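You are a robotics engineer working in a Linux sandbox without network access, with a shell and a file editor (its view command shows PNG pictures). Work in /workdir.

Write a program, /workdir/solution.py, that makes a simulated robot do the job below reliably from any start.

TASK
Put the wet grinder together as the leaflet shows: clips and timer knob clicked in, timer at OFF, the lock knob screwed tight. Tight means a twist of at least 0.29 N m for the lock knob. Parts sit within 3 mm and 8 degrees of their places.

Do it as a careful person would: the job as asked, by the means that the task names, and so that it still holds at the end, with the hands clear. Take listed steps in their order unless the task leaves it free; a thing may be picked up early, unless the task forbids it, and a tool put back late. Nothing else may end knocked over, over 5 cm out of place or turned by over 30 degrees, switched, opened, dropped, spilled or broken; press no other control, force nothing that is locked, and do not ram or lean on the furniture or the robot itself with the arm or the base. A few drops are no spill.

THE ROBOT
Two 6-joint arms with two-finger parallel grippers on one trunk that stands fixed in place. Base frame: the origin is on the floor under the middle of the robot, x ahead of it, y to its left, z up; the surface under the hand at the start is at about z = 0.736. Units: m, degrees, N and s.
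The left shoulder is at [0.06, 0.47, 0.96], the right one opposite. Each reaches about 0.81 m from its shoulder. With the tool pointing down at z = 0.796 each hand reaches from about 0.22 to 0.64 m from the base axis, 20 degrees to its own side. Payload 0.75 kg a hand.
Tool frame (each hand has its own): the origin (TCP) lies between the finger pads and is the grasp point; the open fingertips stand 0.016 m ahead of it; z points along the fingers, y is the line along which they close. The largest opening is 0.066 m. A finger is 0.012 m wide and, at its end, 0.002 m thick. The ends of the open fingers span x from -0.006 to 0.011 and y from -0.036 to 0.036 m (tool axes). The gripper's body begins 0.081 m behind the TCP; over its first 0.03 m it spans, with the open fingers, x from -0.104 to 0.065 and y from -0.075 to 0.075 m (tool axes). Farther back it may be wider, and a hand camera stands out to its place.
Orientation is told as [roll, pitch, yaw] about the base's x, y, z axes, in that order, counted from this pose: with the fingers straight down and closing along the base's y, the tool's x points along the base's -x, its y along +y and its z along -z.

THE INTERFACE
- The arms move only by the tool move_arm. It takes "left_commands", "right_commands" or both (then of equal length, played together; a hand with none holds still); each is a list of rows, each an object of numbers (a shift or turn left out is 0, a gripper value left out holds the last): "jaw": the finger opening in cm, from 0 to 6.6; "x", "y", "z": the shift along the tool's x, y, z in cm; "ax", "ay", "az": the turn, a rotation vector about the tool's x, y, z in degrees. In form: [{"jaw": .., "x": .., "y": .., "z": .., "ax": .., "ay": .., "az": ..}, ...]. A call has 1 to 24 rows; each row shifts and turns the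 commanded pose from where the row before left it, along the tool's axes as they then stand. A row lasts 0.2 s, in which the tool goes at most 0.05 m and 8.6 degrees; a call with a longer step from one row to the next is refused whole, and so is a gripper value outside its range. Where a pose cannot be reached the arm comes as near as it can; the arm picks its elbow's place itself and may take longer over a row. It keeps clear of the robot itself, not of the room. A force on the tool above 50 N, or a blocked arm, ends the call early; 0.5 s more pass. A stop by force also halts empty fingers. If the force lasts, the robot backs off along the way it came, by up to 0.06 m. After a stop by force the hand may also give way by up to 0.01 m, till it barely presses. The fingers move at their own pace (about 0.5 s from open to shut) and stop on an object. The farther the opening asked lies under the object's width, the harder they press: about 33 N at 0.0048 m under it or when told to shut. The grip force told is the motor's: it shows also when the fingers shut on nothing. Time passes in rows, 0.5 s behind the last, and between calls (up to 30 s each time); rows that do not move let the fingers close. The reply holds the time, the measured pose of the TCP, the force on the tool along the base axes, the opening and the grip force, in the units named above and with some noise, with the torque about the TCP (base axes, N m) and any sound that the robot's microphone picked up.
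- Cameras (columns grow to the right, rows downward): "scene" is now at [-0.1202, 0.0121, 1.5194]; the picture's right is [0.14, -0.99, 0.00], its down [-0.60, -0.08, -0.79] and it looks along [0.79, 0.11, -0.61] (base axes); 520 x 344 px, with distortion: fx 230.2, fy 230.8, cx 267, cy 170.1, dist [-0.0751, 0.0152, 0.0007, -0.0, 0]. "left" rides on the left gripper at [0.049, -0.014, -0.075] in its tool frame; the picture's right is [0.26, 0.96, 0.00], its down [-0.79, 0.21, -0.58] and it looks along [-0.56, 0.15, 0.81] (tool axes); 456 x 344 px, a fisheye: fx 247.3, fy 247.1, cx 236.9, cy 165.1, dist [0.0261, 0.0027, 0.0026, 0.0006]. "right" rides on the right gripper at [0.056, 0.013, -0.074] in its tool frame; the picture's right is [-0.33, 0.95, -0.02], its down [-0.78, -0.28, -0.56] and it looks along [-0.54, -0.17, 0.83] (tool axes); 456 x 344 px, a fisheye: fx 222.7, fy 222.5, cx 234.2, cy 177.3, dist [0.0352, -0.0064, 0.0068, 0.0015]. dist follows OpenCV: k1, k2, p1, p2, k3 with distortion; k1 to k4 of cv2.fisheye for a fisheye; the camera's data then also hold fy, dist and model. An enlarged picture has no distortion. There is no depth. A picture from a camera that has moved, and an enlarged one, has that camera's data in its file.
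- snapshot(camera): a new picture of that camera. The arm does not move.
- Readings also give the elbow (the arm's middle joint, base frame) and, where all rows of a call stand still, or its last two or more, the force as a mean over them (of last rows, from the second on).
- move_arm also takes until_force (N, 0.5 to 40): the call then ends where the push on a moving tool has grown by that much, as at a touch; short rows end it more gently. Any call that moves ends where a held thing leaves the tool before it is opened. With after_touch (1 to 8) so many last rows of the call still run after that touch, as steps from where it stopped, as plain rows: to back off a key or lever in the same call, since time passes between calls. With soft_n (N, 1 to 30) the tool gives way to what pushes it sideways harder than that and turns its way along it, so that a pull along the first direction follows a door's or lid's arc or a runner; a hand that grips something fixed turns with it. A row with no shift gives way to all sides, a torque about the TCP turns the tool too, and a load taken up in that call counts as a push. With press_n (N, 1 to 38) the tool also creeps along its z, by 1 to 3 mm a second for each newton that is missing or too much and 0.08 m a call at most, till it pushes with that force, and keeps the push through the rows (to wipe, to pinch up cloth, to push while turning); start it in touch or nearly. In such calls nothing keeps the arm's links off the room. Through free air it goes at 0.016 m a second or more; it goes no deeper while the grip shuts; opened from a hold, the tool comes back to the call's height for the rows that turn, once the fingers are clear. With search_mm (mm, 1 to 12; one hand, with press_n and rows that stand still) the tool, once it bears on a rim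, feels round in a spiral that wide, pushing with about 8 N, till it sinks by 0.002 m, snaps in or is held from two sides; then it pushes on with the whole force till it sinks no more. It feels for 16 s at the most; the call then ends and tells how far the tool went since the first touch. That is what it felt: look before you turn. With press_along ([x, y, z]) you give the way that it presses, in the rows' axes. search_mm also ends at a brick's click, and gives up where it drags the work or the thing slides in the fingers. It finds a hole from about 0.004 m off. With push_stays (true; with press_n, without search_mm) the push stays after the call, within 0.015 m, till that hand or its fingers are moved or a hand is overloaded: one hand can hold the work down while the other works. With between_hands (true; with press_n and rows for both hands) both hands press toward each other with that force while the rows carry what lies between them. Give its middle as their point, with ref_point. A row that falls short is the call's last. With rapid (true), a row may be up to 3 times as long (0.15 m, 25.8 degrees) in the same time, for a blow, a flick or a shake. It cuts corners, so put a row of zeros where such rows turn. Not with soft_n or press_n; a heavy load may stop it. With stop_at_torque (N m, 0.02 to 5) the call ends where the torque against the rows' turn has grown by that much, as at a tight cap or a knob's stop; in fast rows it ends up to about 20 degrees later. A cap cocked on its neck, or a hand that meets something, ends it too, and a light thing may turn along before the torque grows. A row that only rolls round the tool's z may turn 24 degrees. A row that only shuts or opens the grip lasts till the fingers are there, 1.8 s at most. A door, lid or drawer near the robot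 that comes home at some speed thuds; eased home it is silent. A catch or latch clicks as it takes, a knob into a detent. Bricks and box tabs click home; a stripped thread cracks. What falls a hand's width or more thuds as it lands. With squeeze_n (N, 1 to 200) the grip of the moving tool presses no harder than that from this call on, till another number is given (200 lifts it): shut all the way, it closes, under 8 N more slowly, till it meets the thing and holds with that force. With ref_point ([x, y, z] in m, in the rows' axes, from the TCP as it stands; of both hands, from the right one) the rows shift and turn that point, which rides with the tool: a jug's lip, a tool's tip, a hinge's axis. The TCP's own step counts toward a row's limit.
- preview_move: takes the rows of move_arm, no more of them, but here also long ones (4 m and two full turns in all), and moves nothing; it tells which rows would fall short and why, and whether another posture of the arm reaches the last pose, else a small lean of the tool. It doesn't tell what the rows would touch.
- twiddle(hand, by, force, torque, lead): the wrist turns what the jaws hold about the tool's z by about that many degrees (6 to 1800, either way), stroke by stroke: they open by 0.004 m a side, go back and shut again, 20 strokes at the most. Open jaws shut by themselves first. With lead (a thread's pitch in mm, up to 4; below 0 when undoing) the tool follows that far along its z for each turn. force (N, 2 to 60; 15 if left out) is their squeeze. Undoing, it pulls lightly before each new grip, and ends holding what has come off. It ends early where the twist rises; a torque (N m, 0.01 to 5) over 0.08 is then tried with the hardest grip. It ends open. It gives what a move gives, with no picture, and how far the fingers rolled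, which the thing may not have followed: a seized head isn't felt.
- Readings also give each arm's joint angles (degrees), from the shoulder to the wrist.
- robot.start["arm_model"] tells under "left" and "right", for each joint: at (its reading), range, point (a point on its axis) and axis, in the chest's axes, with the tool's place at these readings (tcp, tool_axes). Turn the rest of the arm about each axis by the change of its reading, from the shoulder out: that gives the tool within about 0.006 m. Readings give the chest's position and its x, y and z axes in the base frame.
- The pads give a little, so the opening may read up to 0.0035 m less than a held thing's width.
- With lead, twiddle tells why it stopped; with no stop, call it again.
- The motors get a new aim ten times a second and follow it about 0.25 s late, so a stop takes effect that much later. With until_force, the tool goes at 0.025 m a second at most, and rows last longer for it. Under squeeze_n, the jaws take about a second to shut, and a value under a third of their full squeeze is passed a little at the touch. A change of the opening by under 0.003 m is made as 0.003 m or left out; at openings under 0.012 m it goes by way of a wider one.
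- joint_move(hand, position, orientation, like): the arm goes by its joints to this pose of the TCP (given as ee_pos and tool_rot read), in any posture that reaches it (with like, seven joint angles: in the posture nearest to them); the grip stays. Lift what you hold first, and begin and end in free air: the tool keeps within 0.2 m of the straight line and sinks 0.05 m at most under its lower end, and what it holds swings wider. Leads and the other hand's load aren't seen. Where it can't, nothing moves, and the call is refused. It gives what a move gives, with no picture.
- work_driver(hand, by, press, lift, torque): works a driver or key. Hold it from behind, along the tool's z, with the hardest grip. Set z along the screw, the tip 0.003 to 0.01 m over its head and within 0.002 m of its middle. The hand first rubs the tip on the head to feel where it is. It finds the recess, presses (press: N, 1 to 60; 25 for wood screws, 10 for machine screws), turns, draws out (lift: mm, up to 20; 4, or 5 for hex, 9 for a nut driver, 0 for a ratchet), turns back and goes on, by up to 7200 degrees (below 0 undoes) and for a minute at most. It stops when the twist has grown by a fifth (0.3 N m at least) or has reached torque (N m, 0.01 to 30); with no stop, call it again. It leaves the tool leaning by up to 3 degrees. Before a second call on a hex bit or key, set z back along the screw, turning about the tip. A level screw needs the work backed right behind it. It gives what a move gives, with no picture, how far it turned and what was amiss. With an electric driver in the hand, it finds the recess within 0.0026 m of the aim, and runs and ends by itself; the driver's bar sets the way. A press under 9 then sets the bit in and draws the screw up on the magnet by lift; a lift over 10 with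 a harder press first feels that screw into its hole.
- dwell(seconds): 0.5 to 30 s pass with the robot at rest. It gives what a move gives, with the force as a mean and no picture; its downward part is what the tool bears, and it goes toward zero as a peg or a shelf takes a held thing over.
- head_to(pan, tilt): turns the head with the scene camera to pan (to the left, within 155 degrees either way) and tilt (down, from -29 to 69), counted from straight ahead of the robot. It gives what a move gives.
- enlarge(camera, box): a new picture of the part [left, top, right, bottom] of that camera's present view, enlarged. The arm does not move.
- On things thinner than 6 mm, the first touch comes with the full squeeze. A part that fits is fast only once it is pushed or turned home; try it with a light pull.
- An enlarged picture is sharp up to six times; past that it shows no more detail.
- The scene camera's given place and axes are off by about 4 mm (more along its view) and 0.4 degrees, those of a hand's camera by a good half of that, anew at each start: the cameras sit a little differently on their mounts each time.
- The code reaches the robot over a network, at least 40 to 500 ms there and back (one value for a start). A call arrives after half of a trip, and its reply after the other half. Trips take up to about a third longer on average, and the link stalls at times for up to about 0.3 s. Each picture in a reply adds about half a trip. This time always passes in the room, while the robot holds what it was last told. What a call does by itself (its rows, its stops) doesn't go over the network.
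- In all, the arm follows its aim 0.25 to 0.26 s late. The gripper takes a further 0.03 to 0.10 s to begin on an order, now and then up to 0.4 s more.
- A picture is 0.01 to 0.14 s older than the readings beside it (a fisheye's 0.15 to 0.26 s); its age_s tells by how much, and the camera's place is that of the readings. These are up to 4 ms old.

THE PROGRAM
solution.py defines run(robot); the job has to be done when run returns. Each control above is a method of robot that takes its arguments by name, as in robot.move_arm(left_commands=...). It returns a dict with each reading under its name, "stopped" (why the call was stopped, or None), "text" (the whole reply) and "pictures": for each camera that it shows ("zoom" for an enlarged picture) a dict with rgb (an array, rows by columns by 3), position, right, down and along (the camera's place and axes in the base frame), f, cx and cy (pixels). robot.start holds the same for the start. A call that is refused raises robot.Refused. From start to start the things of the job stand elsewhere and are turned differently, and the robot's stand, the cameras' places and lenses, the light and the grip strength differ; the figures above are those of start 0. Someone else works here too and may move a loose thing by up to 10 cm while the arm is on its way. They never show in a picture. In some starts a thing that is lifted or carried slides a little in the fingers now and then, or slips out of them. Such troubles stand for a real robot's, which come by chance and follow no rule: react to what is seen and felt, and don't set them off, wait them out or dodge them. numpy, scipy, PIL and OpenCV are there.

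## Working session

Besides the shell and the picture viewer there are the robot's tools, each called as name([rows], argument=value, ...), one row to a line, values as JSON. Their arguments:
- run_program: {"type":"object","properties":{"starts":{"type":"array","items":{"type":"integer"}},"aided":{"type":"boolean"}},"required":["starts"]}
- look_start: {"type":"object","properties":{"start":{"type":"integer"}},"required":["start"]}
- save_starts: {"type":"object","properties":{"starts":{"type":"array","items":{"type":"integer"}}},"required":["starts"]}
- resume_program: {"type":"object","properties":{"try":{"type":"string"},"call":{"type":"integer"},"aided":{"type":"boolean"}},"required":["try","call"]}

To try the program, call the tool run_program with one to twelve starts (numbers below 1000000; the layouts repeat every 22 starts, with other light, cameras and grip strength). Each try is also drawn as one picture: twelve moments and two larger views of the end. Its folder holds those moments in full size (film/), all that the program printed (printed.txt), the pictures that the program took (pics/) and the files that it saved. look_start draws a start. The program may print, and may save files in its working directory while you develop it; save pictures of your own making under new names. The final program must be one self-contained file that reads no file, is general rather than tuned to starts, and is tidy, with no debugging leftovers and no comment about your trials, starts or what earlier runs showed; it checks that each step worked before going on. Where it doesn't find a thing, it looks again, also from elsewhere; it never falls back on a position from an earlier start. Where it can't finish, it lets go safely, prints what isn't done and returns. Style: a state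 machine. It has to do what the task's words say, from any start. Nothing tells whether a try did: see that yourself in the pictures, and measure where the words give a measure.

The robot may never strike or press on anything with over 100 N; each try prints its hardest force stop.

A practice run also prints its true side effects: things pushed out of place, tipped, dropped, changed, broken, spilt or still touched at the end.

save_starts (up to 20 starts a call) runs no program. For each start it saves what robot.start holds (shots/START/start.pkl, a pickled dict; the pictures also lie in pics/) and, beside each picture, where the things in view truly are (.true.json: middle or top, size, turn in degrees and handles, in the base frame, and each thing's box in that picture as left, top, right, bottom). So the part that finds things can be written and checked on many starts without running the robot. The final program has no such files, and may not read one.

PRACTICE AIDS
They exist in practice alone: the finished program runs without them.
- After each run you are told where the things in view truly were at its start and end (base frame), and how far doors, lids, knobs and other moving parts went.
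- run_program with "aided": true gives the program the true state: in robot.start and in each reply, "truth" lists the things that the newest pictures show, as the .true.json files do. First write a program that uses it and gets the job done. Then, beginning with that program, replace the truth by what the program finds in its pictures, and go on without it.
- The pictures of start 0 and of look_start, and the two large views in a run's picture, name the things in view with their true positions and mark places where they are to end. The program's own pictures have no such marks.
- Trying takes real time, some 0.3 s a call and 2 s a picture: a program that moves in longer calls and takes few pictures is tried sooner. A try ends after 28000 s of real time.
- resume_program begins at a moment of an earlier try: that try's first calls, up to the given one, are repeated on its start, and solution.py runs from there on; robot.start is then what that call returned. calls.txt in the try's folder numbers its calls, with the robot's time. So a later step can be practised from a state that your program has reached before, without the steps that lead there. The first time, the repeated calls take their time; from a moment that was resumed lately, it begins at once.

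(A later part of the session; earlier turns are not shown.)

```bash
cd /workdir && ls && cat tools/build.py && wc src/*.py && cat src/70_job.py
```

```text
dev
pics
runs
shots
solution.py
src
start0
tools
import glob,sys
s=''.join(open(f).read() for f in sorted(glob.glob('/workdir/src/*.py')))
for f in sys.argv[1:]: s+='\n\n'+open(f).read()
open('/workdir/solution.py','w').write(s)
compile(s,'solution.py','exec');print(len(s.splitlines()),'lines')
   286   1520  11079 src/10_geometry.py
   199   1485  10273 src/20_models.py
   387   2150  17880 src/30_vision.py
   308   1956  15093 src/40_arm.py
   402   2675  22494 src/50_scene.py
   455   3464  26804 src/60_planner.py
   687   3665  33286 src/70_job.py
  2724  16915 136909 total


# ---------------------------------------------------------------- the job

PATIENCE = 10  # setbacks allowed for one part
TIGHT = 0.29  # N m: the twist that the lock knob needs
FULL_SQUEEZE = 200


def note(*words):
    pass


class Job:
    """A state machine: each state is a method that does one step, checks it and returns the next state."""

    def __init__(self, robot):
        self.robot = robot
        self.belief = Belief()
        self.arms = [Arm(robot, side, self.belief) for side in ("left", "right")]
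        self.scene = Scene(robot, self.belief, self.arms)
        self.planner = Planner(self.scene)
        self.todo = self.scene.parts[1:]
        self.stage = self.survey  # the state from which the work is taken up again after a setback
        self.arm = self.plan = None
        self.bearing = None  # the pose of the hand that was chosen for setting the held part down
        self.spin = 0.0  # the turn that the cradle or the lock knob is to get
        self.setbacks = self.rounds = self.presses = self.catches = self.pulls = self.retries = 0

    @property
    def part(self):
        return self.todo[0]

    def run(self, state=None):
        state = state or self.survey
        while state and self.setbacks < PATIENCE + 7:
            try:
                state = self.step(state)
            except (Trouble, self.robot.Refused) as trouble:
                print(trouble)
                self.setbacks += 1
                state = self.recover if self.setbacks < PATIENCE + 4 else self.give_up
        print("Not put on: " + ", ".join(part.name for part in self.todo) if self.todo else "The grinder is put together.")

    def step(self, state):
        return state()

    # moves and looks that several states use

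    @staticmethod
    def home(arm):
        return tool_pose((0.25, arm.sign * 0.44, 1.08), 0, 0)

    def nearer(self, point):
        return self.arms[int(point[1] < self.scene.base.at[1])]

    def use(self, arm):
        """Only one arm is over the table at a time."""
        if self.arm not in (None, arm):
            self.travel(self.home(self.arm), lift=HOVER)
            self.arm.jump(self.arm.joints(self.home(self.arm)))
        self.arm = arm

    def travel(self, goal, jaw=None, lift=0.0):
        way = self.planner.route(self.arm, goal, self.arm.width if jaw is None else jaw, lift)
        self.arm.follow(np.vstack([way, way[-1:]]), jaw=jaw, jaw_row=len(way) // 2)

    def rise(self, by=HOVER, **how):
        self.arm.slide(self.arm.above(self.arm.hand.world, by), **how)

    def look(self, *lead, view=None):
        """Looks from the working hand; tells whether the first of the given parts is where it was expected."""
        amiss = self.scene.look(self.arm, lead, view)
        return not any((self.scene.base if part.done else part) in amiss for part in lead[:1])

    def peer(self, target, distance, turn=0, tilt=5, spin=0):
        """Turns the working hand's camera on a place; tells whether the arm could."""
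        arm, camera = self.arm, self.arm.camera.T
        R = tool_pose(target, heading_of(target - arm.root[:3, 3]) + turn * DEG, tilt * DEG)[:3, :3] @ rot_z(spin * DEG)
        goal = arm.leaned(pose(target - R @ (camera[:3, 3] + distance * camera[:3, 2]), R), 35 * DEG)
        free = leeway(arm.joints(goal)) > 0 and crowding(arm, goal, WIDEST, self.scene.obstacles()) == 0
        if free:
            self.travel(goal, jaw=WIDEST)
        return free

    def miss(self, goal):
        """Where the fingertips are against where a pose would have them."""
        return apply(self.arm.hand.world, FINGERTIP) - apply(goal, FINGERTIP)

    def settle(self, goal, tolerance=1.3 * MM, tries=3):
        for _ in range(tries):
            aim = self.arm.spared(goal)
            turn = np.linalg.norm(difference(aim, self.arm.hand.world)[3:])
            if np.linalg.norm(self.miss(aim) * [1, 1, 0.5]) < tolerance and turn < DEG:
                return
            self.correct(aim)

    def correct(self, goal):
        self.travel(goal) if self.arm.load > LIGHT or self.arm.q[2] < 44 * DEG else self.arm.slide(goal)

    def jolt(self):
        """After a touch, the base may have slid, and the cradle turned if the hand is near it."""
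        self.belief.loosen(self.scene.base, spread((1, 1, 0), (0, 0, 0.4)))
        if self.scene.cradle.done and np.linalg.norm((self.arm.hand.at - self.scene.base.at) * FLAT) < 0.095:
            self.belief.loosen(self.scene.cradle, spread((0.3, 0.3, 0), (0.3, 0.3, 5)))

    def close_on(self, plan, squeeze=FULL_SQUEEZE, gap=PICK_GAP):
        """Comes down on a part from above, after a last look, and shuts the fingers on it."""
        self.use(plan.arm)
        arm, part = plan.arm, plan.part
        clear = apply(part.world, part.cloud())[:, 2].max() + 12 * MM - apply(plan.hand, FINGERTIP)[2]
        for height in sorted({max(clear, HOVER), np.clip(clear, HOVER, 50 * MM)}, reverse=True):
            self.travel(plan.over(height), jaw=plan.width + gap)
            if not self.scene.inspect(arm, part):
                part.lose()
                raise Trouble(f"the {part.name} is not where it was")
            if (np.abs(difference(part.world @ plan.grip, plan.hand)) > spread(30, (8, 8, 25))).any():
                raise Trouble(f"the {part.name} lies another way")
        self.settle(plan.over(HOVER), 4 * MM, 1)
        arm.slide(plan.over(0.5 * MM))
        self.grasp(plan, squeeze)

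    def grasp(self, plan, squeeze):
        arm, part, goal = plan.arm, plan.part, plan.over(0)
        threaded = part.name == "lock knob" and part.seated()
        tolerance = (2.5 if threaded else 1.5) * MM
        self.settle(goal, tolerance, 2)
        note("at grip", self.miss(goal) / MM)
        if np.linalg.norm(self.miss(goal)) < 3 * tolerance:
            arm.set_jaw(0, squeeze_n=squeeze)
            note("width", arm.width / MM, plan.width / MM)
            if -5 * MM < arm.width - plan.width < (1.5 + 0.3 * self.setbacks) * MM:
                return
            part.lose()
        raise Trouble(f"the fingers did not get hold of the {part.name}")

    def check_held(self):
        if abs(self.arm.width - self.plan.width) > 6 * MM:
            self.arm.held, self.stage = None, self.choose
            self.part.lose()
            raise Trouble(f"the {self.part.name} has slipped out of the fingers")

    def look_at_held(self):
        """Sees where the grinder stands and how the part lies in the fingers; tells whether that could be made out."""
        arm, part, scene = self.arm, self.part, self.scene
        self.check_held()
        eye, lead = scene.eyes[arm], (part, part.seat.parent)
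        view = eye.whole()
        self.belief.loosen(arm.grip, spread((1.2, 0.2, 1.2), (1, 1 if part.name == "clip" else 4, 1)))
        amiss = scene.look(arm, lead, view)
        if part in amiss:
            self.belief.loosen(arm.grip, spread((5, 0.3, 5), (4, 15, 4)))
        if scene.base in amiss:
            scene.check_base()
        if part in amiss or scene.base in amiss:
            amiss = scene.look(arm, lead, view)
        if part.name == "clip" and part not in amiss:
            self.belief.loosen(arm.grip, spread((0.5, 0.1, 0.5), (0.3, 2, 0.3)))
            self.look(part, view=eye.close_up(part.middle, 0.035))
        return part not in amiss

    def destination(self):
        """Where the held part is to go, a little aside after a failed try."""
        tries = self.setbacks + self.catches
        return shifted(self.part.goal, 0.9 * MM * rot_z(2.4 * tries)[0] * (tries > 1))

    def placing(self, where):
        """The hand's pose, with the least turn from the chosen one, that brings the held part to a pose."""
        poses = where @ self.part.sized(self.part.kind.alike) @ self.arm.hand.seen_from(self.part)
        return self.arm.leaned(poses[np.argmax((poses[:, :3, :3] * self.bearing[:3, :3]).sum((1, 2)))], 33 * DEG)

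    def let_go(self, place):
        """Leaves the held part at a place and looks whether it stays there."""
        arm, part = self.arm, self.part
        play, proud = (1.5, part.kind.proud) if place is part.seat else (20, 0)
        offset = np.clip(part.offset(place), -spread((play, play, 0), (0, 0, 180)), spread((play, play, proud), (0, 0, 180)))
        doubt = spread((1.5, 0.5, 0.7), 1) if part.name == "clip" and proud else spread((1.5, 1.5, 0.2 + proud / 5), (0.5, 0.5, 2))
        self.belief.put(part, place.parent, nudged(place.T, offset), doubt)
        if part.mass < HEAVY:
            arm.relax()
        arm.held, self.stage = None, self.choose
        arm.follow(arm.q[None], jaw=self.plan.width + RELEASE_GAP, free=False)
        self.jolt()
        for _ in range(2):
            self.rise()
            if self.scene.inspect(arm, part, place.parent):
                return
        part.lose()

    def skittish(self):
        """Whether the held part is light and goes onto the cradle, which turns away if it is touched amiss."""
        return self.part.kind.on == "cradle" and self.arm.load < LIGHT

    def lower(self, goal, room, step):
        """Lowers the held part to a pose; tells whether it got there.

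        Where it catches, a weighty part is wiggled, and a light one is raised and tried a little aside.
        """
        arm, part, aim = self.arm, self.part, goal
        outside = part.offset(part.seat)[2] > part.entry - 3 * MM
        for attempt in range(3 if arm.load > LIGHT else 1 if self.skittish() and outside else 7):
            height = self.miss(goal)[2]
            if attempt and arm.load > LIGHT:
                aim = shifted(aim, -0.6 * np.clip(self.miss(goal) * FLAT, -3 * MM, 3 * MM))
                touching, radius = shifted(aim, (height - MM) * UP), 1.2 * MM * attempt
                arm.push(np.array([arm.joints(arm.swayed(touching, radius * way)) for way in Round.spokes(1, 0.8)]), -UP)
            elif attempt:
                aim = shifted(goal, 1.5 * MM * rot_z(2.4 * attempt)[0])
                arm.push(arm.line(shifted(aim, (height + 5 * MM) * UP), 3 * MM), 0)
            arm.push(arm.line(shifted(aim, -2 * MM * UP), step), -2 * UP)
            note("insert", attempt, self.miss(goal) / MM, arm.force)
            if self.miss(goal)[2] < room:
                return True
        return False

    def snug(self, goal):
        """Draws a clip in its slot toward its stone, since farther out it would topple into the drum."""
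        arm, inward = self.arm, -self.part.seat.world[:3, 0]
        for force in (1, 3, 5):
            if not arm.snapped and self.miss(goal) @ inward < 0.6 * MM:
                arm.push(arm.line(shifted(goal, (1.3 * inward - UP) * MM), MM), force * inward - 1.5 * UP)
                note("snug", force, self.miss(goal) @ inward / MM, self.miss(goal) / MM, arm.force)

    def skew(self):
        """How far the cradle is turned from where the leaflet shows it."""
        return self.scene.cradle.offset(self.scene.cradle.seat)[5]

    def swing(self, start, angle):
        """Postures that take the hand from a pose round the shaft."""
        hub = self.scene.base.point(SHAFT_TIP * MM * UP)
        shares = eased(int(abs(angle) / (7 * DEG)) + 3)
        return np.array([self.arm.joints(about(hub, rot_z(share * angle)) @ start) for share in shares])

    def touch(self, goal):
        """Brings the shut fingertips down onto what they meet in a pose."""
        over = self.arm.above(goal, 10 * MM)
        self.travel(over, jaw=0)
        self.settle(over)
        self.arm.push(self.arm.line(shifted(goal, -5 * MM * UP), 5 * MM), -4 * UP)

    def press(self, goal, most=46):
        """Presses down harder and harder till something snaps."""
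        arm, before = self.arm, 4
        for force in (force for force in (14, 21, 27, 32, 37, 42, 46) if force <= most):
            q = arm.joints(shifted(goal, self.miss(goal)[2] * UP))
            q[1:3] = arm.q[1:3]
            arm.push(np.array([q, q]), np.outer([(before + force) / 2, force], -UP))
            note("press", force, self.miss(goal) / MM, arm.force)
            before = force
            strained = arm.aim is None or np.linalg.norm(arm.force) > 44 and not self.scene.helper
            if arm.snapped or strained or np.linalg.norm(self.miss(goal)) > 9 * MM:
                break
        self.part.fast = arm.snapped
        arm.relax()

    def dismiss_helper(self):
        helper = self.scene.helper
        if helper:
            self.use(helper)
            self.scene.helper = None
            helper.relax()
            self.rise(jaw=0.04, jaw_row=2, free=False)
            self.jolt()
            self.look(self.scene.cradle)

    # states: getting ready

    def survey(self):
        for arm in self.arms:
            self.scene.calibrate_camera(arm)
            arm.jump(arm.joints(self.home(arm)))
        self.scene.survey()
        self.planner.uneven = [stone.at for stone in self.scene.named("stone")]
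        return self.calibrate

    def calibrate(self):
        """Learns how each hand truly stands against its readings from looks at the things on the table."""
        scene, self.stage = self.scene, self.calibrate
        for arm in self.arms:
            self.use(arm)
            near = np.mean([p.at for p in scene.known(scene.base) if arm.sign * p.at[1] > 0] or [scene.sides[arm]], axis=0)
            top = scene.base.point(BASE_TOP * MM * UP) if scene.base.found else scene.sides[arm] * [1, 0, 1.1]
            for view in ((near, 0.33, 0, -10), (near, 0.3, 50, 20, 70), (near, 0.3, -50, 20, -70), (top, 0.32, 0, 10)):
                if self.peer(*view):
                    self.look()
        return self.pull_base if scene.base.found else self.finish

    def pull_base(self):
        """Draws the base by its shaft toward the table's edge, where the hands can reach down into the drum."""
        base, self.stage = self.scene.base, self.pull_base
        shift = self.planner.base_shift(0.012 * (self.pulls > 0)) if self.pulls < 6 else None
        plan = shift is not None and self.planner.pulling(shift, self.arm)
        if not plan:
            self.setbacks, self.stage = 0, self.choose
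            return self.choose
        self.pulls += 1
        self.close_on(plan, gap=2 * PICK_GAP)
        arm, before = self.arm, base.at
        self.tow(plan, shift)
        arm.set_jaw(plan.width + 2 * PICK_GAP)
        self.jolt()
< truncated lines 325-399 >
...et, 0.32, turn, 10):
                view = scene.eyes[self.arm].whole()
                self.look(view=view)
                scene.search(scene.eyes[self.arm], view, [part])
        if not part.found:
            raise Trouble(f"the {part.name} is not to be seen")
        return self.choose

    def examine(self):
        """Takes closer looks at a part that seems to lie where no hand can take it well."""
        part = self.part
        self.use(self.nearer(part.at))
        seen = [self.scene.inspect(self.arm, part) for turn in (-40, 40) if self.peer(part.at, 0.22, turn, 15)]
        if self.setbacks % 2 or not all(seen):
            part.lose()
        raise Trouble(f"no good hold brings the {part.name} to its place")

    def turn_cradle(self):
        """Turns the cradle by its hub."""
        cradle = self.scene.cradle
        plan = self.planner.stroke(cradle, self.spin, self.arm)
        note("stroke", plan.arm.side, self.spin / DEG, plan.spin / DEG, 180 - tilt_of(plan.hand) / DEG)
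        self.close_on(plan)
        arm = self.arm
        before = arm.hand.world
        arm.push(self.swing(plan.over(0), plan.spin + np.sign(plan.spin) * DEG), 0)
        cradle.T = cradle.T @ pose(R=rot_z(yaw_of(arm.hand.world @ inverse(before))))
        arm.set_jaw(plan.width + PICK_GAP)
        self.rise()
        self.jolt()
        self.look(cradle)
        note("turned", self.skew() / DEG)
        return self.choose

    def pick(self):
        plan, part = self.plan, self.part
        self.planner.failed.append(plan)
        self.close_on(plan)
        self.planner.failed.remove(plan)
        arm = self.arm
        planned = part.seen_from(arm.hand) @ plan.grip
        slid = pose((apply(planned, FINGERTIP) - FINGERTIP) * [1, 0, 1], rot_y(difference(planned, np.eye(4))[4]))
        self.belief.put(arm.grip, arm.hand, pose(FINGERTIP), spread((1, 0.4, 1), 1.5))
        self.belief.put(part, arm.grip, slid @ pose(-FINGERTIP) @ inverse(plan.grip), spread(0, 0))
        arm.held, arm.spent, arm.snapped = part, part.name == "stone", False
        too_far = part.name == "cover" and not part.handled and arm.q[1] > FAR_OUT + 5 * DEG
        part.handled, part.fast, part.lost_at_seat, part.last_seen = True, False, False, []
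        plan.hand, self.presses, self.retries, self.stage = arm.hand.world, 0, 0, self.carry
        if too_far:
            return self.draw_near
        self.rise(free=arm.load < LIGHT)
        self.check_held()
        return self.carry

    def draw_near(self):
        """Draws a part that is too far out for the shoulder to lift it nearer, where it is taken anew."""
        table = self.scene.table
        self.arm.trace(self.planner.skimming(self.arm), free=False)
        self.let_go(Frame(self.part.seen_from(table), table))
        return self.choose

    def carry(self):
        arm, part = self.arm, self.part
        if self.plan.stopover is not None:
            return self.set_aside
        self.bearing = self.planner.placing(arm, part.seat.world, part.entry + 7 * MM)
        if self.bearing is None:
            return self.put_back
        if arm.spent and arm.joints(self.bearing)[1] < arm.q[1] - 3 * DEG:
            arm.spent = False
            return self.carry
        if part.name == "lock knob":
            _, self.bearing, self.spin = self.planner.arc(arm, self.bearing, part.seat.at, -np.pi)
        goal = arm.above(self.bearing, self.planner.rise(part))
        goal = arm.leaning(arm.tip(goal), 1.5 * DEG * arm.load) @ goal
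        self.travel(arm.spared(goal) if arm.spent else goal)
        return self.align

    def set_aside(self):
        """Lays the part down where it can be taken in a better hold or by the other hand."""
        arm, scene, where = self.arm, self.scene, self.plan.stopover
        self.bearing = self.planner.placing(arm, where, HOVER)
        if self.bearing is None:
            return self.put_back
        self.travel(arm.above(self.bearing, 20 * MM))
        self.look_at_held()
        arm.push(arm.line(shifted(self.placing(where), -1.5 * MM * UP), 6 * MM), -UP)
        support = scene.base if where[2, 3] > scene.base.at[2] + 0.06 else scene.table
        self.let_go(Frame(inverse(support.world) @ where, support))
        return self.choose

    def align(self):
        """Brings the held part exactly over its seat."""
        arm, part, self.stage = self.arm, self.part, self.align
        self.belief.loosen(self.scene.base, spread((0.3, 0.3, 0.1), (0, 0, 0.2)))
        if part.shape.reach > 0.12:
            self.scene.check_base()
        for _ in range(4):
            if not self.look_at_held() or self.planner.placing(arm, part.seat.world, 0) is None:
                return self.put_back
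            if self.planner.placing(arm, part.seat.world, 0, self.bearing) is None:
                self.stage = self.carry
                raise Trouble(f"the {part.name} has turned in the fingers")
            goal = arm.above(self.placing(self.destination()), part.entry + 7 * MM)
            twist = difference(goal, arm.hand.world)
            note("align", twist / spread(1, 1), difference(self.arm.grip.T, pose(FINGERTIP)) / spread(1, 1))
            if (np.abs(twist) < spread((4, 4, 12), 4.5)).all():
                break
            self.correct(arm.spared(goal))
        self.settle(goal, (1 + 0.5 * arm.load) * MM)
        return self.start_thread if part.name == "lock knob" else self.insert

    def insert(self):
        """Lowers the part into its seat. One that is well on its way and nearly there may slide the rest by itself."""
        arm, part = self.arm, self.part
        goal, long = self.placing(self.destination()), part.entry > 40 * MM
        short = stop_short(arm, goal, arm.width + RELEASE_GAP, self.scene.obstacles(part), part.kind.slack)[1]
        bites = [bite * MM for bite in ((26, 50) if long else (11,)) if part.entry > 1.8 * bite * MM]
        begun = all(self.lower(arm.above(goal, part.entry - bite), min(0.4 * bite, 14 * MM), 4 * MM) for bite in bites)
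        down = begun and self.lower(shifted(goal, short * UP), 4 * MM, (5 + 4 * long) * MM)
        if not (down or begun and self.miss(goal)[2] < min(part.entry - 14 * MM, 0.05 + arm.load)):
            arm.push(arm.line(arm.spared(arm.above(goal, part.entry + 7 * MM)), 6 * MM), 0)
            self.catches += self.skittish()
            if self.catches % 3:
                self.jolt()
                return self.align
            raise Trouble(f"the {part.name} does not go into its place")
        if part.name == "timer knob":
            self.press(goal)
        elif part.name == "clip":
            self.snug(goal)
        return self.release

    def start_thread(self):
        """Sets the lock knob on the shaft and gives it a first turn, in which it finds the thread."""
        arm, part = self.arm, self.part
        goal = shifted(self.placing(self.destination()), (part.entry - 3 * MM) * UP)
        arm.push(arm.line(goal, 4 * MM), -4 * UP)
        arm.push(self.swing(goal, self.spin), -3 * UP)
        self.jolt()
        self.look_at_held()
        note("thread", part.offset(part.seat) / spread(1, 1))
        if part.offset(part.seat)[2] > part.entry - 2.2 * MM:
            self.rise(15 * MM)
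            raise Trouble("the lock knob does not find the thread")
        return self.release

    def release(self):
        part = self.part
        if self.skittish() and not self.arm.snapped:
            self.jolt()
            if self.look_at_held() and np.linalg.norm(part.offset(part.seat)[:2]) > 6 * MM:
                self.rise(part.entry + 7 * MM, free=False)
                raise Trouble(f"the cradle has turned away from the {part.name}")
        self.let_go(part.seat)
        part.fast = self.arm.snapped
        note("seated", part.name, part.found, part.offset(part.seat) / spread(1, 1))
        return self.choose

    def click(self):
        """Presses a clip or the timer knob home with the shut fingertips."""
        part = self.part
        if part.fast:
            return self.tick_off
        unsteady = part.name == "clip" and not self.scene.helper
        if unsteady and self.presses:
            return self.steady_cradle
        plan = self.planner.pressing(part, self.arm)
        if plan.spin:
            self.spin = plan.spin
            return self.turn_cradle
        self.use(plan.arm)
        self.arm.snapped, self.presses = False, self.presses + 1
        if self.scene.helper:
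            self.travel(plan.over(HOVER), jaw=0.04)
            self.belief.loosen(part, spread((0.5, 0.5, 3), 1))
            self.look(part, part.seat.parent)
        self.touch(plan.over(0))
        self.press(plan.over(-3 * MM), 32 if unsteady else 46)
        self.rise(jaw=0.04, jaw_row=2, free=False)
        self.jolt()
        self.belief.loosen(part, spread(1, 1))
        if not (self.look(part, part.seat.parent) or part.fast):
            part.lose()
        note("clicked", part.fast, part.found, part.offset(part.seat) / spread(1, 1))
        self.dismiss_helper()
        return self.tick_off if part.fast and part.name == "clip" else self.choose

    def steady_cradle(self):
        """Under a stiff clip the cradle tips, and the axle takes the push. So the other hand holds the far stone down."""
        scene, clip = self.scene, self.part
        stone = max(scene.named("stone"), key=lambda stone: np.linalg.norm(stone.at - clip.at))
        arm = self.nearer(stone.at) if self.presses == 1 else self.arms[self.presses % 2]
        self.spin = arm.sign * np.pi / 2 - heading_of(stone.at - scene.base.at)
        if abs(self.spin) > 15 * DEG:
            return self.turn_cradle
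        self.use(arm)
        self.travel(arm.above(self.planner.steadying(arm, stone), HOVER), jaw=0)
        self.look(scene.cradle)
        self.touch(self.planner.steadying(arm, stone))
        arm.push(np.array([arm.q] * 3), np.outer([12, 21, 29], -UP))
        self.jolt()
        scene.helper, self.arm = arm, None
        return self.click

    def screw(self):
        """Turns the lock knob, stroke by stroke, till it is down on the washer and the twist has risen.

        The fingers act as a slipping clutch: they squeeze only as hard as that twist needs, which spares the thread.
        The last strokes are short, since slipping fingers creep off the knob.
        """
        part, squeeze = self.part, 18 + 4 * self.setbacks
        plan = self.planner.stroke(part, -150 * DEG, self.arm)
        idle = [0.08 + 0.37 * np.sin(tilt_of(plan.hand))]  # twists that the joints' friction alone shows
        arm, end, twist = plan.arm, plan.turned(plan.spin), 0.0
        for stroke in range(int(12 * 2 * np.pi / abs(plan.spin))):
            angle = max(plan.spin, -DEG * (40 if twist > 0.12 else 75 if part.offset(part.seat)[2] < MM else 360))
            start = end.turned(-angle)
            if stroke:
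                back = yaw_of(start.over(0) @ inverse(arm.hand.world))
                arm.follow(self.swing(start.turned(-back).over(0), back))
            (self.grasp if stroke else self.close_on)(start, squeeze)
            arm.push(self.swing(start.over(0), angle), -3 * UP * (stroke < 2))
            twist = arm.torque[2] - np.median(idle)
            if twist > 0.12:
                squeeze = min(1.3 * squeeze, FULL_SQUEEZE)
            else:
                idle.append(arm.torque[2])
            arm.push(np.array([arm.q] * 3), 0, jaw=plan.width + PICK_GAP, jaw_row=1)
            self.jolt()
            self.belief.loosen(part, spread((0, 0, 1), 0))
            if not self.look(part):
                raise Trouble("the lock knob is not on the shaft")
            note("screw", angle / DEG, twist, np.median(idle), squeeze, part.offset(part.seat)[2] / MM)
            if twist > TIGHT * (1.2 if self.setbacks else 1.4) and part.offset(part.seat)[2] < 1.5 * MM:
                return self.tick_off
        raise Trouble("the lock knob does not get tight")

    def tick_off(self):
        part = self.todo.pop(0)
        part.done = True
        self.belief.put(part, part.seat.parent, nudged(part.seat.T, part.offset(part.seat) * [1, 1, 0, 0, 0, 1]),
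                        spread((0.5, 0.5, 0.3), (0.3, 0.3, 1)))
        self.setbacks = self.rounds = self.presses = self.catches = 0
        if part is self.scene.drum:
            self.scene.named("sleeve")[0].found = False  # easily mistaken, and the drum may have hidden the true one
            return self.look_round
        return self.verify if part is self.scene.parts[-1] else self.choose

    def verify(self):
        """With the hands away, looks whether the loose cover has stayed on."""
        scene, cover = self.scene, self.scene.named("cover")[0]
        self.use(None)
        scene.check_base()
        if scene.in_seat(cover, scene.head):
            return self.finish
        cover.done = False
        cover.lose()
        self.todo.append(cover)
        raise Trouble("the cover has come off")

    # states: after a setback, and at the end

    def recover(self):
        arm = self.arm
        if arm and arm.held:
            self.check_held()
            arm.spent = arm.load > LIGHT
            self.scene.check_base()
            self.jolt()
            self.retries += 1
            if self.retries in (2, 4) and arm.q[1] > FAR_OUT and self.stage != self.align:
                return self.draw_near
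            return self.stage if self.retries < 3 + 2 * arm.load and self.setbacks < PATIENCE else self.put_back
        if arm:
            arm.set_jaw(min(arm.width + RELEASE_GAP, WIDEST))
        self.dismiss_helper()
        self.use(None)
        if self.scene.base.found:
            self.scene.check_base()
        return self.stage

    def put_back(self):
        """Sets the held part down on a free place, or else where it was taken."""
        arm, part, table, self.stage = self.arm, self.part, self.scene.table, self.put_back
        self.planner.failed.append(self.plan)
        self.plan.stopover = self.planner.resting_place(arm)
        if self.plan.stopover is not None:
            return self.set_aside
        self.travel(arm.above(self.plan.hand, 20 * MM))
        arm.push(arm.line(self.plan.hand, 5 * MM), -UP)
        self.let_go(Frame(part.seen_from(table), table))
        return self.choose

    def give_up(self):
        """Lowers what is still held onto whatever is under it and opens the fingers."""
        arm = self.arm
        if arm and arm.held:
            points, obstacles = apply(arm.held.world, arm.held.cloud()), self.scene.obstacles(arm.held)
            drop = next(z for z in np.arange(0, 1, 2 * MM) if distances(points - z * UP, obstacles, 2 * MM).min() < MM)
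            arm.push(arm.line(shifted(arm.hand.world, -drop * UP), 8 * MM), 0)
            arm.held = None
            arm.set_jaw(arm.width + RELEASE_GAP)
        return self.finish

    def finish(self):
        self.dismiss_helper()
        self.use(None)


def run(robot):
    Job(robot).run()
```

```bash
cd /workdir && cat src/40_arm.py && cat dev/hook.py dev/dbg.py; cat /tmp/x.py
```

```text
# ---------------------------------------------------------------- the arms

class Trouble(Exception):
    """A step did not work."""


UPPER_ARM = np.array([0.05955, 0, 0.3])
FOREARM, WRIST = 0.3, 0.1997
LOWEST = np.array([-150, -100, 26, -165, 11, -170]) * DEG  # the wrist stays bent: straight, it may flip
HIGHEST = np.array([150, 68, 150, 165, 122, 170]) * DEG
STIFFNESS = np.array([2.6, 4.6, 4.6, 4.6, 4.6, 4.6]) / DEG  # N m per radian
GENTLE = np.array([1.2, 0.65, 1.0, 3.0, 2.0, 3.0]) * DEG  # the joints' steps per row under a heavy load
SLIGHT, LIGHT, HEAVY = 0.05, 0.2, 0.75  # kg
FAR_OUT = 58 * DEG  # beyond this angle the shoulder lifts little more than the arm itself
FINGERS_DOWN = np.diag([-1.0, 1.0, -1.0])


def tool_pose(p, heading, tilt):
    return pose(p, rot_z(heading) @ rot_y(np.pi - tilt))


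def forward(q):
    """The tool's pose from the shoulder, and the twists that the joints give it."""
    waist = rot_z(q[0])
    elbow = waist @ rot_y(q[1]) @ UPPER_ARM
    forearm = waist @ rot_y(q[1] + q[2]) @ rot_z(q[3])
    wrist = elbow + FOREARM * forearm[:, 2]
    R = forearm @ rot_y(q[4]) @ rot_z(q[5])
    p = wrist + WRIST * R[:, 2]
    axes = np.array([UP, waist[:, 1], waist[:, 1], forearm[:, 2], forearm[:, 1], R[:, 2]])
    pivots = np.array([0 * p, 0 * p, elbow, wrist, wrist, wrist])
    return pose(p, R), np.vstack([np.cross(axes, p - pivots).T, axes.T])


def backward(T):
    """Joint angles for any number of tool poses from the shoulder."""
    x, y, z = np.moveaxis(T[..., :3, 3] - WRIST * T[..., :3, 2], -1, 0)
    upper, kink = np.linalg.norm(UPPER_ARM), np.arctan2(UPPER_ARM[0], UPPER_ARM[2])
    bend = np.arccos(np.clip((x * x + y * y + z * z - upper ** 2 - FOREARM ** 2) / (2 * upper * FOREARM), -1, 1))
    q1, q3 = np.arctan2(y, x), bend + kink
    q2 = np.arctan2(np.hypot(x, y), z) - np.arctan2(FOREARM * np.sin(bend), upper + FOREARM * np.cos(bend)) - kink
    c1, s1, c3, s3 = (f(a)[..., None] for a in (q1, q2 + q3) for f in (np.cos, np.sin))
    out, side, up = c1 * T[..., 0, :] + s1 * T[..., 1, :], c1 * T[..., 1, :] - s1 * T[..., 0, :], T[..., 2, :]
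    under, along = c3 * out - s3 * up, s3 * out + c3 * up
    q4, q6 = np.arctan2(side[..., 2], under[..., 2]), np.arctan2(along[..., 1], -along[..., 0])
    return np.stack([q1, q2, q3, q4, np.arccos(np.clip(along[..., 2], -1, 1)), q6], -1)


def leeway(q):
    """How far the nearest joint is from the end of its range."""
    return np.minimum(q - LOWEST, HIGHEST - q).min(-1)


def sag(q, way, load):
    """How far the soft joints come to rest from their aim after moving the given way."""
    weight = 6.1 * np.sin(q[1] + 11.2 * DEG) + 3.7 * np.sin(q[1] + q[2]) + 0.2
    moment = -load * forward(q)[1][2]
    give = np.array([0, 0.175 * weight + 0.15, 0.33, 0, 0.03, 0]) + moment * [0, 2.33, 1.75, 3, 3, 3]
    friction = np.array([0.15, 0.085 * weight + 0.55 + 0.72 * moment[1], 0.43, 0.15, 0.22, 0.22])
    return (give - way * friction) * DEG


def eased(count):
    """Shares of a way for so many rows, slower at both ends."""
    pace = np.minimum(np.minimum(np.arange(count), np.arange(count)[::-1]) + 1, 2.5)
    return np.cumsum(pace) / pace.sum()


class Links(Frame):
    """The arm from shoulder to tool. Its unknowns are the joints' offsets and their give under load."""
    size = 9

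    def __init__(self, parent):
        super().__init__(parent=parent)
        self.errors = np.zeros(self.size)
        self.read(np.zeros(6), 0.0)

    @staticmethod
    def bending(q, load):
        """What each unknown adds to the joint angles."""
        levers = -forward(q)[1][2]
        torque = 9.8 * load * levers + [0, 14, 11, 0, 3.5, 0] * levers - [0, 6, 4, 0, 0, 0]
        return np.c_[np.eye(6), np.diag(torque)[:, [1, 2, 4]]]

    def read(self, q, load):
        self.q, self.effect = q, self.bending(q, load)
        self.nudge(0)

    def basis(self):
        return self.twists

    def nudge(self, change):
        self.errors = self.errors + change
        self.T, twists = forward(self.q + self.effect @ self.errors)
        self.twists = twists @ self.effect


class Arm:
    """One arm: where its hand truly is, and moves that allow for its soft joints."""

    def __init__(self, robot, side, belief):
        self.robot, self.side, self.belief = robot, side, belief
        self.sign = 1 if side == "left" else -1
        self.root = pose((0.06, self.sign * 0.47, 0.96))
        self.shoulder, self.tool, self.hand, self.grip, self.camera = (Frame() for _ in range(5))
        self.links = Links(self.shoulder)
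        mount = inverse(self.told_pose(robot.start)) @ camera_pose(robot.start["pictures"][side])
        belief.put(self.shoulder, None, self.root, spread(2.5, 0.2))
        belief.loosen(self.links, np.array([1.0, 1.0, 1.0, 2.0, 2.0, 2.0, 0.1, 0.1, 0.4]) * DEG)
        belief.put(self.tool, self.links, np.eye(4), spread(1.5, (0.7, 0.7, 2.0)))
        belief.put(self.hand, self.tool, np.eye(4), spread(0.5, 0.12))
        belief.put(self.grip, self.hand, pose(FINGERTIP), spread(0, 0))
        belief.put(self.camera, self.hand, mount, spread(2.3, 0.23))
        self.fingers = [Body(FINGERS[s], parent=self.hand) for s in (-1, 1)]
        self.palm = Body(palm_shape(mount[:3, 3]), parent=self.hand)
        self.held = None
        self.spent = False  # whether the shoulder may be too weak to lift what is held
        self.snapped = False  # whether the last sound of a push fit was that of going home
        self.aim = None  # the pose that the robot was last told, while that is known exactly
        self.bias = np.zeros((3, 6))  # what the joints sag beyond the rule, by their way: none, up, down
        self.take(robot.start)

    # readings

    def told_pose(self, reply):
        R = Rotation.from_euler("xyz", reply[self.side + "_tool_rot"], degrees=True).as_matrix()
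        return pose(reply[self.side + "_ee_pos"], R @ FINGERS_DOWN)

    @property
    def load(self):
        return self.held.mass if self.held else 0.0

    @property
    def stretched(self):
        """Below this angle of the elbow, it strains the arm when shoulder and elbow work against each other."""
        return (55 + 12 * self.load if self.load > LIGHT else 52) * DEG

    def take(self, reply):
        q = np.radians(reply[self.side + "_joint angles"])[[0, 1, 3, 4, 5, 6]]
        q[[0, 3, 5]] *= -self.sign
        T, twists = forward(q)
        scaled = twists / spread(1, 1)[:, None]
        miss = difference(self.told_pose(reply), self.root @ T) / spread(1, 1)
        self.q = q + np.linalg.solve(scaled.T @ scaled + np.eye(6) / DEG ** 2, scaled.T @ miss)
        keep = np.exp(-np.abs(self.q - self.links.q).max() / (15 * DEG))
        self.links.read(self.q, self.load)
        self.hand.T = nudged(np.eye(4), keep * difference(self.hand.T, np.eye(4)))
        self.belief.loosen(self.hand, spread(0.6, 0.15) * (1 + self.load) * np.sqrt(1 - keep ** 2), keep)
        self.reply, self.width = reply, reply[self.side + "_gripper_width"]
        self.force, self.torque = np.array(reply[self.side + "_contact_force"]), np.array(reply[self.side + "_moment"])
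        for finger, s in zip(self.fingers, (-1, 1)):
            finger.T = pose((0, s * self.width / 2, 0))

    def joints(self, poses):
        """The joint readings at which the hand truly has these poses."""
        T = inverse(self.shoulder.T) @ poses @ inverse(self.tool.T @ self.hand.T)
        q = backward(T)
        return q - (self.links.bending(q, self.load) if q.ndim == 1 else self.links.effect) @ self.links.errors

    def pose_at(self, q):
        return self.shoulder.T @ forward(q + self.links.effect @ self.links.errors)[0] @ self.tool.T @ self.hand.T

    def tip(self, T):
        """Where the fingertips are, or what they hold, when the hand has a pose."""
        return apply(T, self.held.seen_from(self.hand)[:3, 3] if self.held else FINGERTIP)

    def leaning(self, point, angle):
        """The turn about a point that leans a hand toward the shoulder."""
        return about(point, rotation(angle * unit(np.cross(point - self.root[:3, 3], UP))))

    def leaned(self, T, elbow=LOWEST[2], shoulder=np.inf):
        """The pose, leaned about its tip as far as the arm's length demands."""
        lean = self.leaning(self.tip(T), 0.3 * DEG)
        for _ in range(100):
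            q = self.joints(T)
            if q[2] > elbow and (q[1] < min(shoulder, HIGHEST[1]) or q[2] > self.stretched):
                break
            T = lean @ T
        return T

    def above(self, T, height):
        """The pose raised, and leaned so far that the shoulder goes up with a stretched elbow; if spent, no higher than it is."""
        shoulder = self.joints(T)[1] - 0.5 * height if height > MM else np.inf
        if self.held and self.spent:
            return self.spared(self.leaned(shifted(T, height * UP), 28 * DEG, max(shoulder, self.q[1])), 5 * height)
        return self.leaned(shifted(T, height * UP), 28 * DEG, shoulder)

    def spared(self, T, more=0.0):
        """The pose, leaned outward a little about a weighty load so that the shoulder need not lift it."""
        lean = self.leaning(self.tip(T), -0.1 * DEG)
        for _ in range(int(10 + 30 * self.load + 10 * more / DEG) * (self.load > LIGHT)):
            q = self.joints(T)
            if q[1] > self.q[1] or q[2] < 28 * DEG:
                break
            T = lean @ T
        return T

    def swayed(self, T, shift):
        """The pose with its tip shifted by the wrist alone."""
        wrist = apply(T, -WRIST * UP)
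        lever = self.tip(T) - wrist
        return about(wrist, rotation(np.cross(lever, shift) / (lever @ lever))) @ T

    # commands

    def jump(self, q):
        """Goes to a posture by a move that tells the robot its aim anew."""
        aim = self.root @ forward(q)[0]
        angles = Rotation.from_matrix(aim[:3, :3] @ FINGERS_DOWN).as_euler("xyz", degrees=True)
        self.aim, like = None, np.degrees(np.insert(q * [-self.sign, 1, 1, -self.sign, 1, -self.sign], 2, 0))
        self.take(self.robot.joint_move(hand=self.side, position=aim[:3, 3].tolist(), orientation=angles.tolist(),
                                        like=like.tolist()))
        self.check_stop()
        self.aim = aim

    def check_stop(self):
        if self.reply["stopped"] or "out of reach" in self.reply["text"]:
            raise Trouble(f"the {self.side} arm was stopped: {self.reply['stopped'] or 'out of reach'}")

    def rows_to(self, aim, least):
        twist = difference(aim, self.aim)
        count = int(max(np.linalg.norm(twist[:3]) / 0.049, np.linalg.norm(twist[3:]) / (8.5 * DEG), least)) + 1
        rows = []
        for _ in range(count):
            step = self.aim[:3, :3].T @ twist.reshape(2, 3).T / count
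            rows.append(dict(zip(("x", "y", "z", "ax", "ay", "az"), np.r_[step[:, 0] * 100, step[:, 1] / DEG].tolist())))
            self.aim = nudged(self.aim, twist / count)
        return rows

    def send(self, rows, **how):
        aim, self.aim = self.aim, None
        for k in range(0, len(rows), 24):
            self.take(self.robot.move_arm(**{self.side + "_commands": rows[k:k + 24]}, **how))
            for sound in re.findall(r"\b(snap|pop)\b", self.reply["text"].partition("heard")[2]):
                self.snapped = sound == "snap"
            self.check_stop()
        self.aim = aim

    def aim_for(self, q, way, force=0.0):
        torque = np.broadcast_to(force, 3) @ forward(q)[1][:3]
        return q - sag(q, way, self.load) - self.bias[way, range(6)] + (torque + 0.16 * way * np.abs(torque)) / STIFFNESS

    def follow(self, postures, force=0.0, jaw=None, jaw_row=0, free=True, gentle=False, **how):
        """Goes through joint postures, one for each row, pushing with a force on top of carrying the load.

        Where the way was free, the miss at its end corrects later moves.
        """
        rows, last, way = [], self.q, np.zeros(6, int)
        if self.aim is None:
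            self.jump(self.aim_for(last, way))
        for q, push in zip(postures, np.broadcast_to(force, (len(postures), 3))):
            slight = max(0.08, 0.1 * np.abs(q - last)[1:3].max() / DEG)
            moving = np.abs(q - last) > np.array([0.03, slight, slight, 0.15, 0.1, 0.2]) * DEG
            least = np.abs((q - last) / GENTLE).max() * (gentle or self.load > (SLIGHT if q[1] > FAR_OUT else HEAVY))
            way, last = np.where(moving, np.sign(q - last).astype(int), way), np.where(moving, q, last)
            if moving[1] != moving[2] and q[2] < self.stretched - 5 * DEG:
                way[1:3] = way[1 + moving[2]]
            rows += self.rows_to(self.root @ forward(self.aim_for(q, way, push))[0], least)
        if jaw is not None:
            rows[jaw_row]["jaw"] = float(np.clip(jaw * 100, 0, 6.6))
        self.send(rows, **how)
        if free:
            miss = self.q - postures[-1]
            self.bias += 0.25 * np.clip(miss, -0.6 * DEG, 0.6 * DEG) * np.where(np.array([0, 1, -1])[:, None] == way, 1, 0.4)
            if abs(miss[1]) > 0.7 * DEG:  # after a stall, the robot may drop its aim without saying so
                self.aim = None
            if self.load < LIGHT and np.linalg.norm(forward(self.q)[1][:3] @ miss) > 35 * MM:
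                self.aim = None
                raise Trouble(f"the {self.side} hand has not got to its goal")

    def line(self, goal, step):
        """Postures along the straight way of the hand to a pose."""
        twist = difference(goal, self.hand.world)
        count = int(max(np.linalg.norm(twist[:3]) / step, np.linalg.norm(twist[3:]) / (6 * DEG)) + 1.9)
        return np.array([self.joints(nudged(self.hand.world, share * twist)) for share in eased(count)])

    def slide(self, goal, step=12 * MM, **how):
        self.trace(self.line(goal, step), **how)

    def trace(self, postures, **how):
        if leeway(postures).min() < -3 * DEG or np.abs(np.diff(np.vstack([self.q, postures]), axis=0)).max() > 1.5:
            raise Trouble(f"the {self.side} arm does not reach that far")
        self.follow(postures, **how)

    def push(self, postures, force, **how):
        """Moves in touch with something; a stop by force or torque only ends the move."""
        try:
            self.trace(postures, force=force, free=False, **how)
        except Trouble as trouble:
            note(str(trouble)[:80])
            if self.aim is not None:
                raise

    def relax(self, **how):
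        self.follow(np.array([self.q] * 2), free=False, **how)

    def set_jaw(self, width, **how):
        """Moves the fingers alone; what became of that shows in their opening."""
        with contextlib.suppress(Trouble):
            self.send([{"jaw": float(np.clip(width * 100, 0, 6.6))}], **how)

    def cloud(self, width):
        """Points on the hand at an opening, and the room that each needs."""
        points = np.vstack([FINGERS[s].cloud(5 * MM) + [0, s * width / 2, 0] for s in (-1, 1)]
                           + [self.palm.shape.cloud(11 * MM)])
        return points, MM + 0.1 * (FINGERTIP[2] - points[:, 2])
import pickle,time,os,sys,traceback
np.set_printoptions(suppress=True,linewidth=200,precision=3)
def overlay(view,bodies,others,k=1.5,label=''):
    im=cv2.resize(cv2.cvtColor(view.raw,cv2.COLOR_RGB2BGR),None,fx=k,fy=k,interpolation=cv2.INTER_CUBIC)
    for b in bodies:
        _,uv,n=view.outline(b,others,gap=2.5)
        if len(uv):
            for p,s in zip((uv+.5)*k-.5,view.agreement(uv,n)): cv2.circle(im,(int(p[0]*8),int(p[1]*8)),6,(0,255,0) if s>.3 else (255,0,255),-1,cv2.LINE_AA,3)
    cv2.putText(im,label,(2,14),0,.5,(0,0,0),3);cv2.putText(im,label,(2,14),0,.5,(0,255,255))
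    return im
_vi=View.__init__
def _vinit(self,picture,camera): _vi(self,picture,camera);self.raw=np.asarray(picture['rgb'],np.uint8)
View.__init__=_vinit
TRUE={'grinder motor base':'base','drive coupling':'coupling','grinder drum':'drum','seal collar':'collar','roller cradle':'cradle','roller stone':'stone','batter wiper':'wiper','thrust washer':'washer','drum cover':'cover','axle clip':'clip','lock knob':'lock knob','timer knob':'timer knob','pressure sleeve':'sleeve'}
class Proxy:
    def __init__(s,robot): s.r=robot;s.n=0;s.t=0;s.truth=None;s.log=[]
    def __getstate__(s): return dict(n=s.n,t=s.t,truth=None,log=[])
    def __setstate__(s,d): s.__dict__.update(d)
    def __getattr__(s,k):
        a=getattr(s.__dict__['r'],k)
        if k in('start','Refused'): return a
        def f(**kw):
            s.n+=1;r=a(**kw);s.t=r.get('time_s',s.t)
            if r.get('pictures'): s.truth=r.get('truth')
            s.log.append((s.n,k,kw,{x:y for x,y in r.items() if x!='pictures'}))
            x=[l for l in r['text'].splitlines() if any(w in l.lower() for w in('sound','heard','click','thud','crack'))]
            if x: note('SOUND',x)
            return r
        return f
PX=None;LOGF=None;NP=[0];JOB=None
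def note(*w):
    print('%d %.0fs'%(PX.n,PX.t),*[np.round(x,1 if np.abs(x).max()>.9 else 3).tolist() if isinstance(x,(np.ndarray,float)) else x for x in w],file=LOGF,flush=True)
_ob=Belief.observe
def _observe(self,view,bodies,others,*a,**k):
    m=_ob(self,view,bodies,others,*a,**k);p=JOB.todo[0] if JOB.todo else None
    cv2.imwrite('v%03d.jpg'%PX.n,overlay(view,list(m)+(JOB.arm.fingers if JOB.arm else []),others,label=' '*22+'%s %s'%(JOB.now,p and p.name)))
    pickle.dump(dict(lens={k:v for k,v in vars(view).items() if k in('focus','centre','lens','dist')},cam=view.camera.world,scale=self.scale,truth=PX.truth,state=JOB.now,side=JOB.arm and JOB.arm.side,hand=JOB.arm and JOB.arm.hand.world,width=JOB.arm and JOB.arm.width,
        bodies=[(JOB.scene.parts.index(b),b.name,b.world,getattr(b.parent,'name','grip'),m[b].score if b in m else None) for b in bodies]),open('w%03d.pkl'%PX.n,'wb'))
    s=' '.join('%s:%.2f/%d'%(b.name[:4],x.score,x.count) for b,x in m.items() if b in(p,JOB.scene.base,JOB.scene.cradle) or x.score<.4)
    e=''
    for b in m:
        T=[b.middle-t['centre'] for t in PX.truth or [] if TRUE.get(t['name'])==b.name]
        if T and b in(p,JOB.scene.base): e+=' %s%s'%(b.name[:4],(min(T,key=np.linalg.norm)*1000).round(1).tolist())
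    note('  look',len(m),s,e);return m
Belief.observe=_observe
class Done(Exception): pass
def tr(name,near):
    return min([t for t in PX.truth if TRUE.get(t['name'])==name],key=lambda t:np.linalg.norm(near-t['centre']))
def save(self,name):
    class Pk(pickle.Pickler):
        def persistent_id(s,o):
            if isinstance(o,type) and globals().get(o.__name__) is o and o.__module__==Job.__module__: return o.__name__
            return SHAPES.get(id(o))
    with open('ck_%03d_%s_%s.pkl'%(PX.n,self.now,name.split()[0]),'wb') as f: Pk(f).dump(self)
def _step(self,state):
    self.now=state.__name__;name=self.todo[0].name if self.todo else '-'
    note('==',self.now,name,'cpu %.0f mem %d'%(time.process_time(),__import__('resource').getrusage(0).ru_maxrss>>10))
    save(self,name)
    if STOP(self.now,name): raise Done
    try: return state()
    except Trouble as t: note('TROUBLE',t);raise
Job.step=_step
View.__getstate__=lambda s:{k:v for k,v in vars(s).items() if k not in('rgb','tone','fields','raw')}
KINDS=catalogue();catalogue=lambda:KINDS
SHAPES={**{id(k):('kind',i) for i,k in enumerate(KINDS)},**{id(k.shape):('shape',i) for i,k in enumerate(KINDS)},**{id(v):('finger',i) for i,v in FINGERS.items()}}
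STOP=lambda state,part:False
RESUME=None;AFTER=None
def unpickle(path):
    class Up(pickle.Unpickler):
        def persistent_load(s,i): return globals()[i] if isinstance(i,str) else FINGERS[i[1]] if i[0]=='finger' else KINDS[i[1]] if i[0]=='kind' else KINDS[i[1]].shape
    J=Up(open(path,'rb')).load();J.planner.fouling={}
    if hasattr(J,'upright') and not hasattr(J,'drag'):
        J.stage=J.choose;J.drag=12.;J.rounds=J.presses=0;J.bearing=J.upright;J.scene.sides={a:J.scene.table.at+(.57,a.sign*.29,0) for a in J.arms}
        for p in J.scene.parts: p.done=p not in J.todo;p.fast=False
        for a in J.arms: a.snapped=False;J.scene.eyes[a].palette=Palette()
    return J
def run(robot):
    global PX,LOGF,JOB
    LOGF=open('log.txt','w')
    try:
        if RESUME and robot.start.get('time_s',1)>0:
            JOB=unpickle(RESUME);PX=JOB.robot;PX.r=robot
            AFTER(JOB) if AFTER else JOB.run(getattr(JOB,JOB.now))
        else:
            pickle.dump(robot.start,open('start.pkl','wb'));PX=Proxy(robot);JOB=Job(PX);JOB.run()
    except Done: pass
    except Exception: print(traceback.format_exc()[-900:])
    save(JOB,'END');pickle.dump(PX.log,open('calls.pkl','wb'));print('left:',[p.name for p in JOB.todo][:1])
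Arm.spent=False;Part.handled=False;Planner.failed=[]
Part.lost_at_seat=False;Job.retries=0
Scene.helper=None
Job.catches=0
STOP=lambda s,p:False
```

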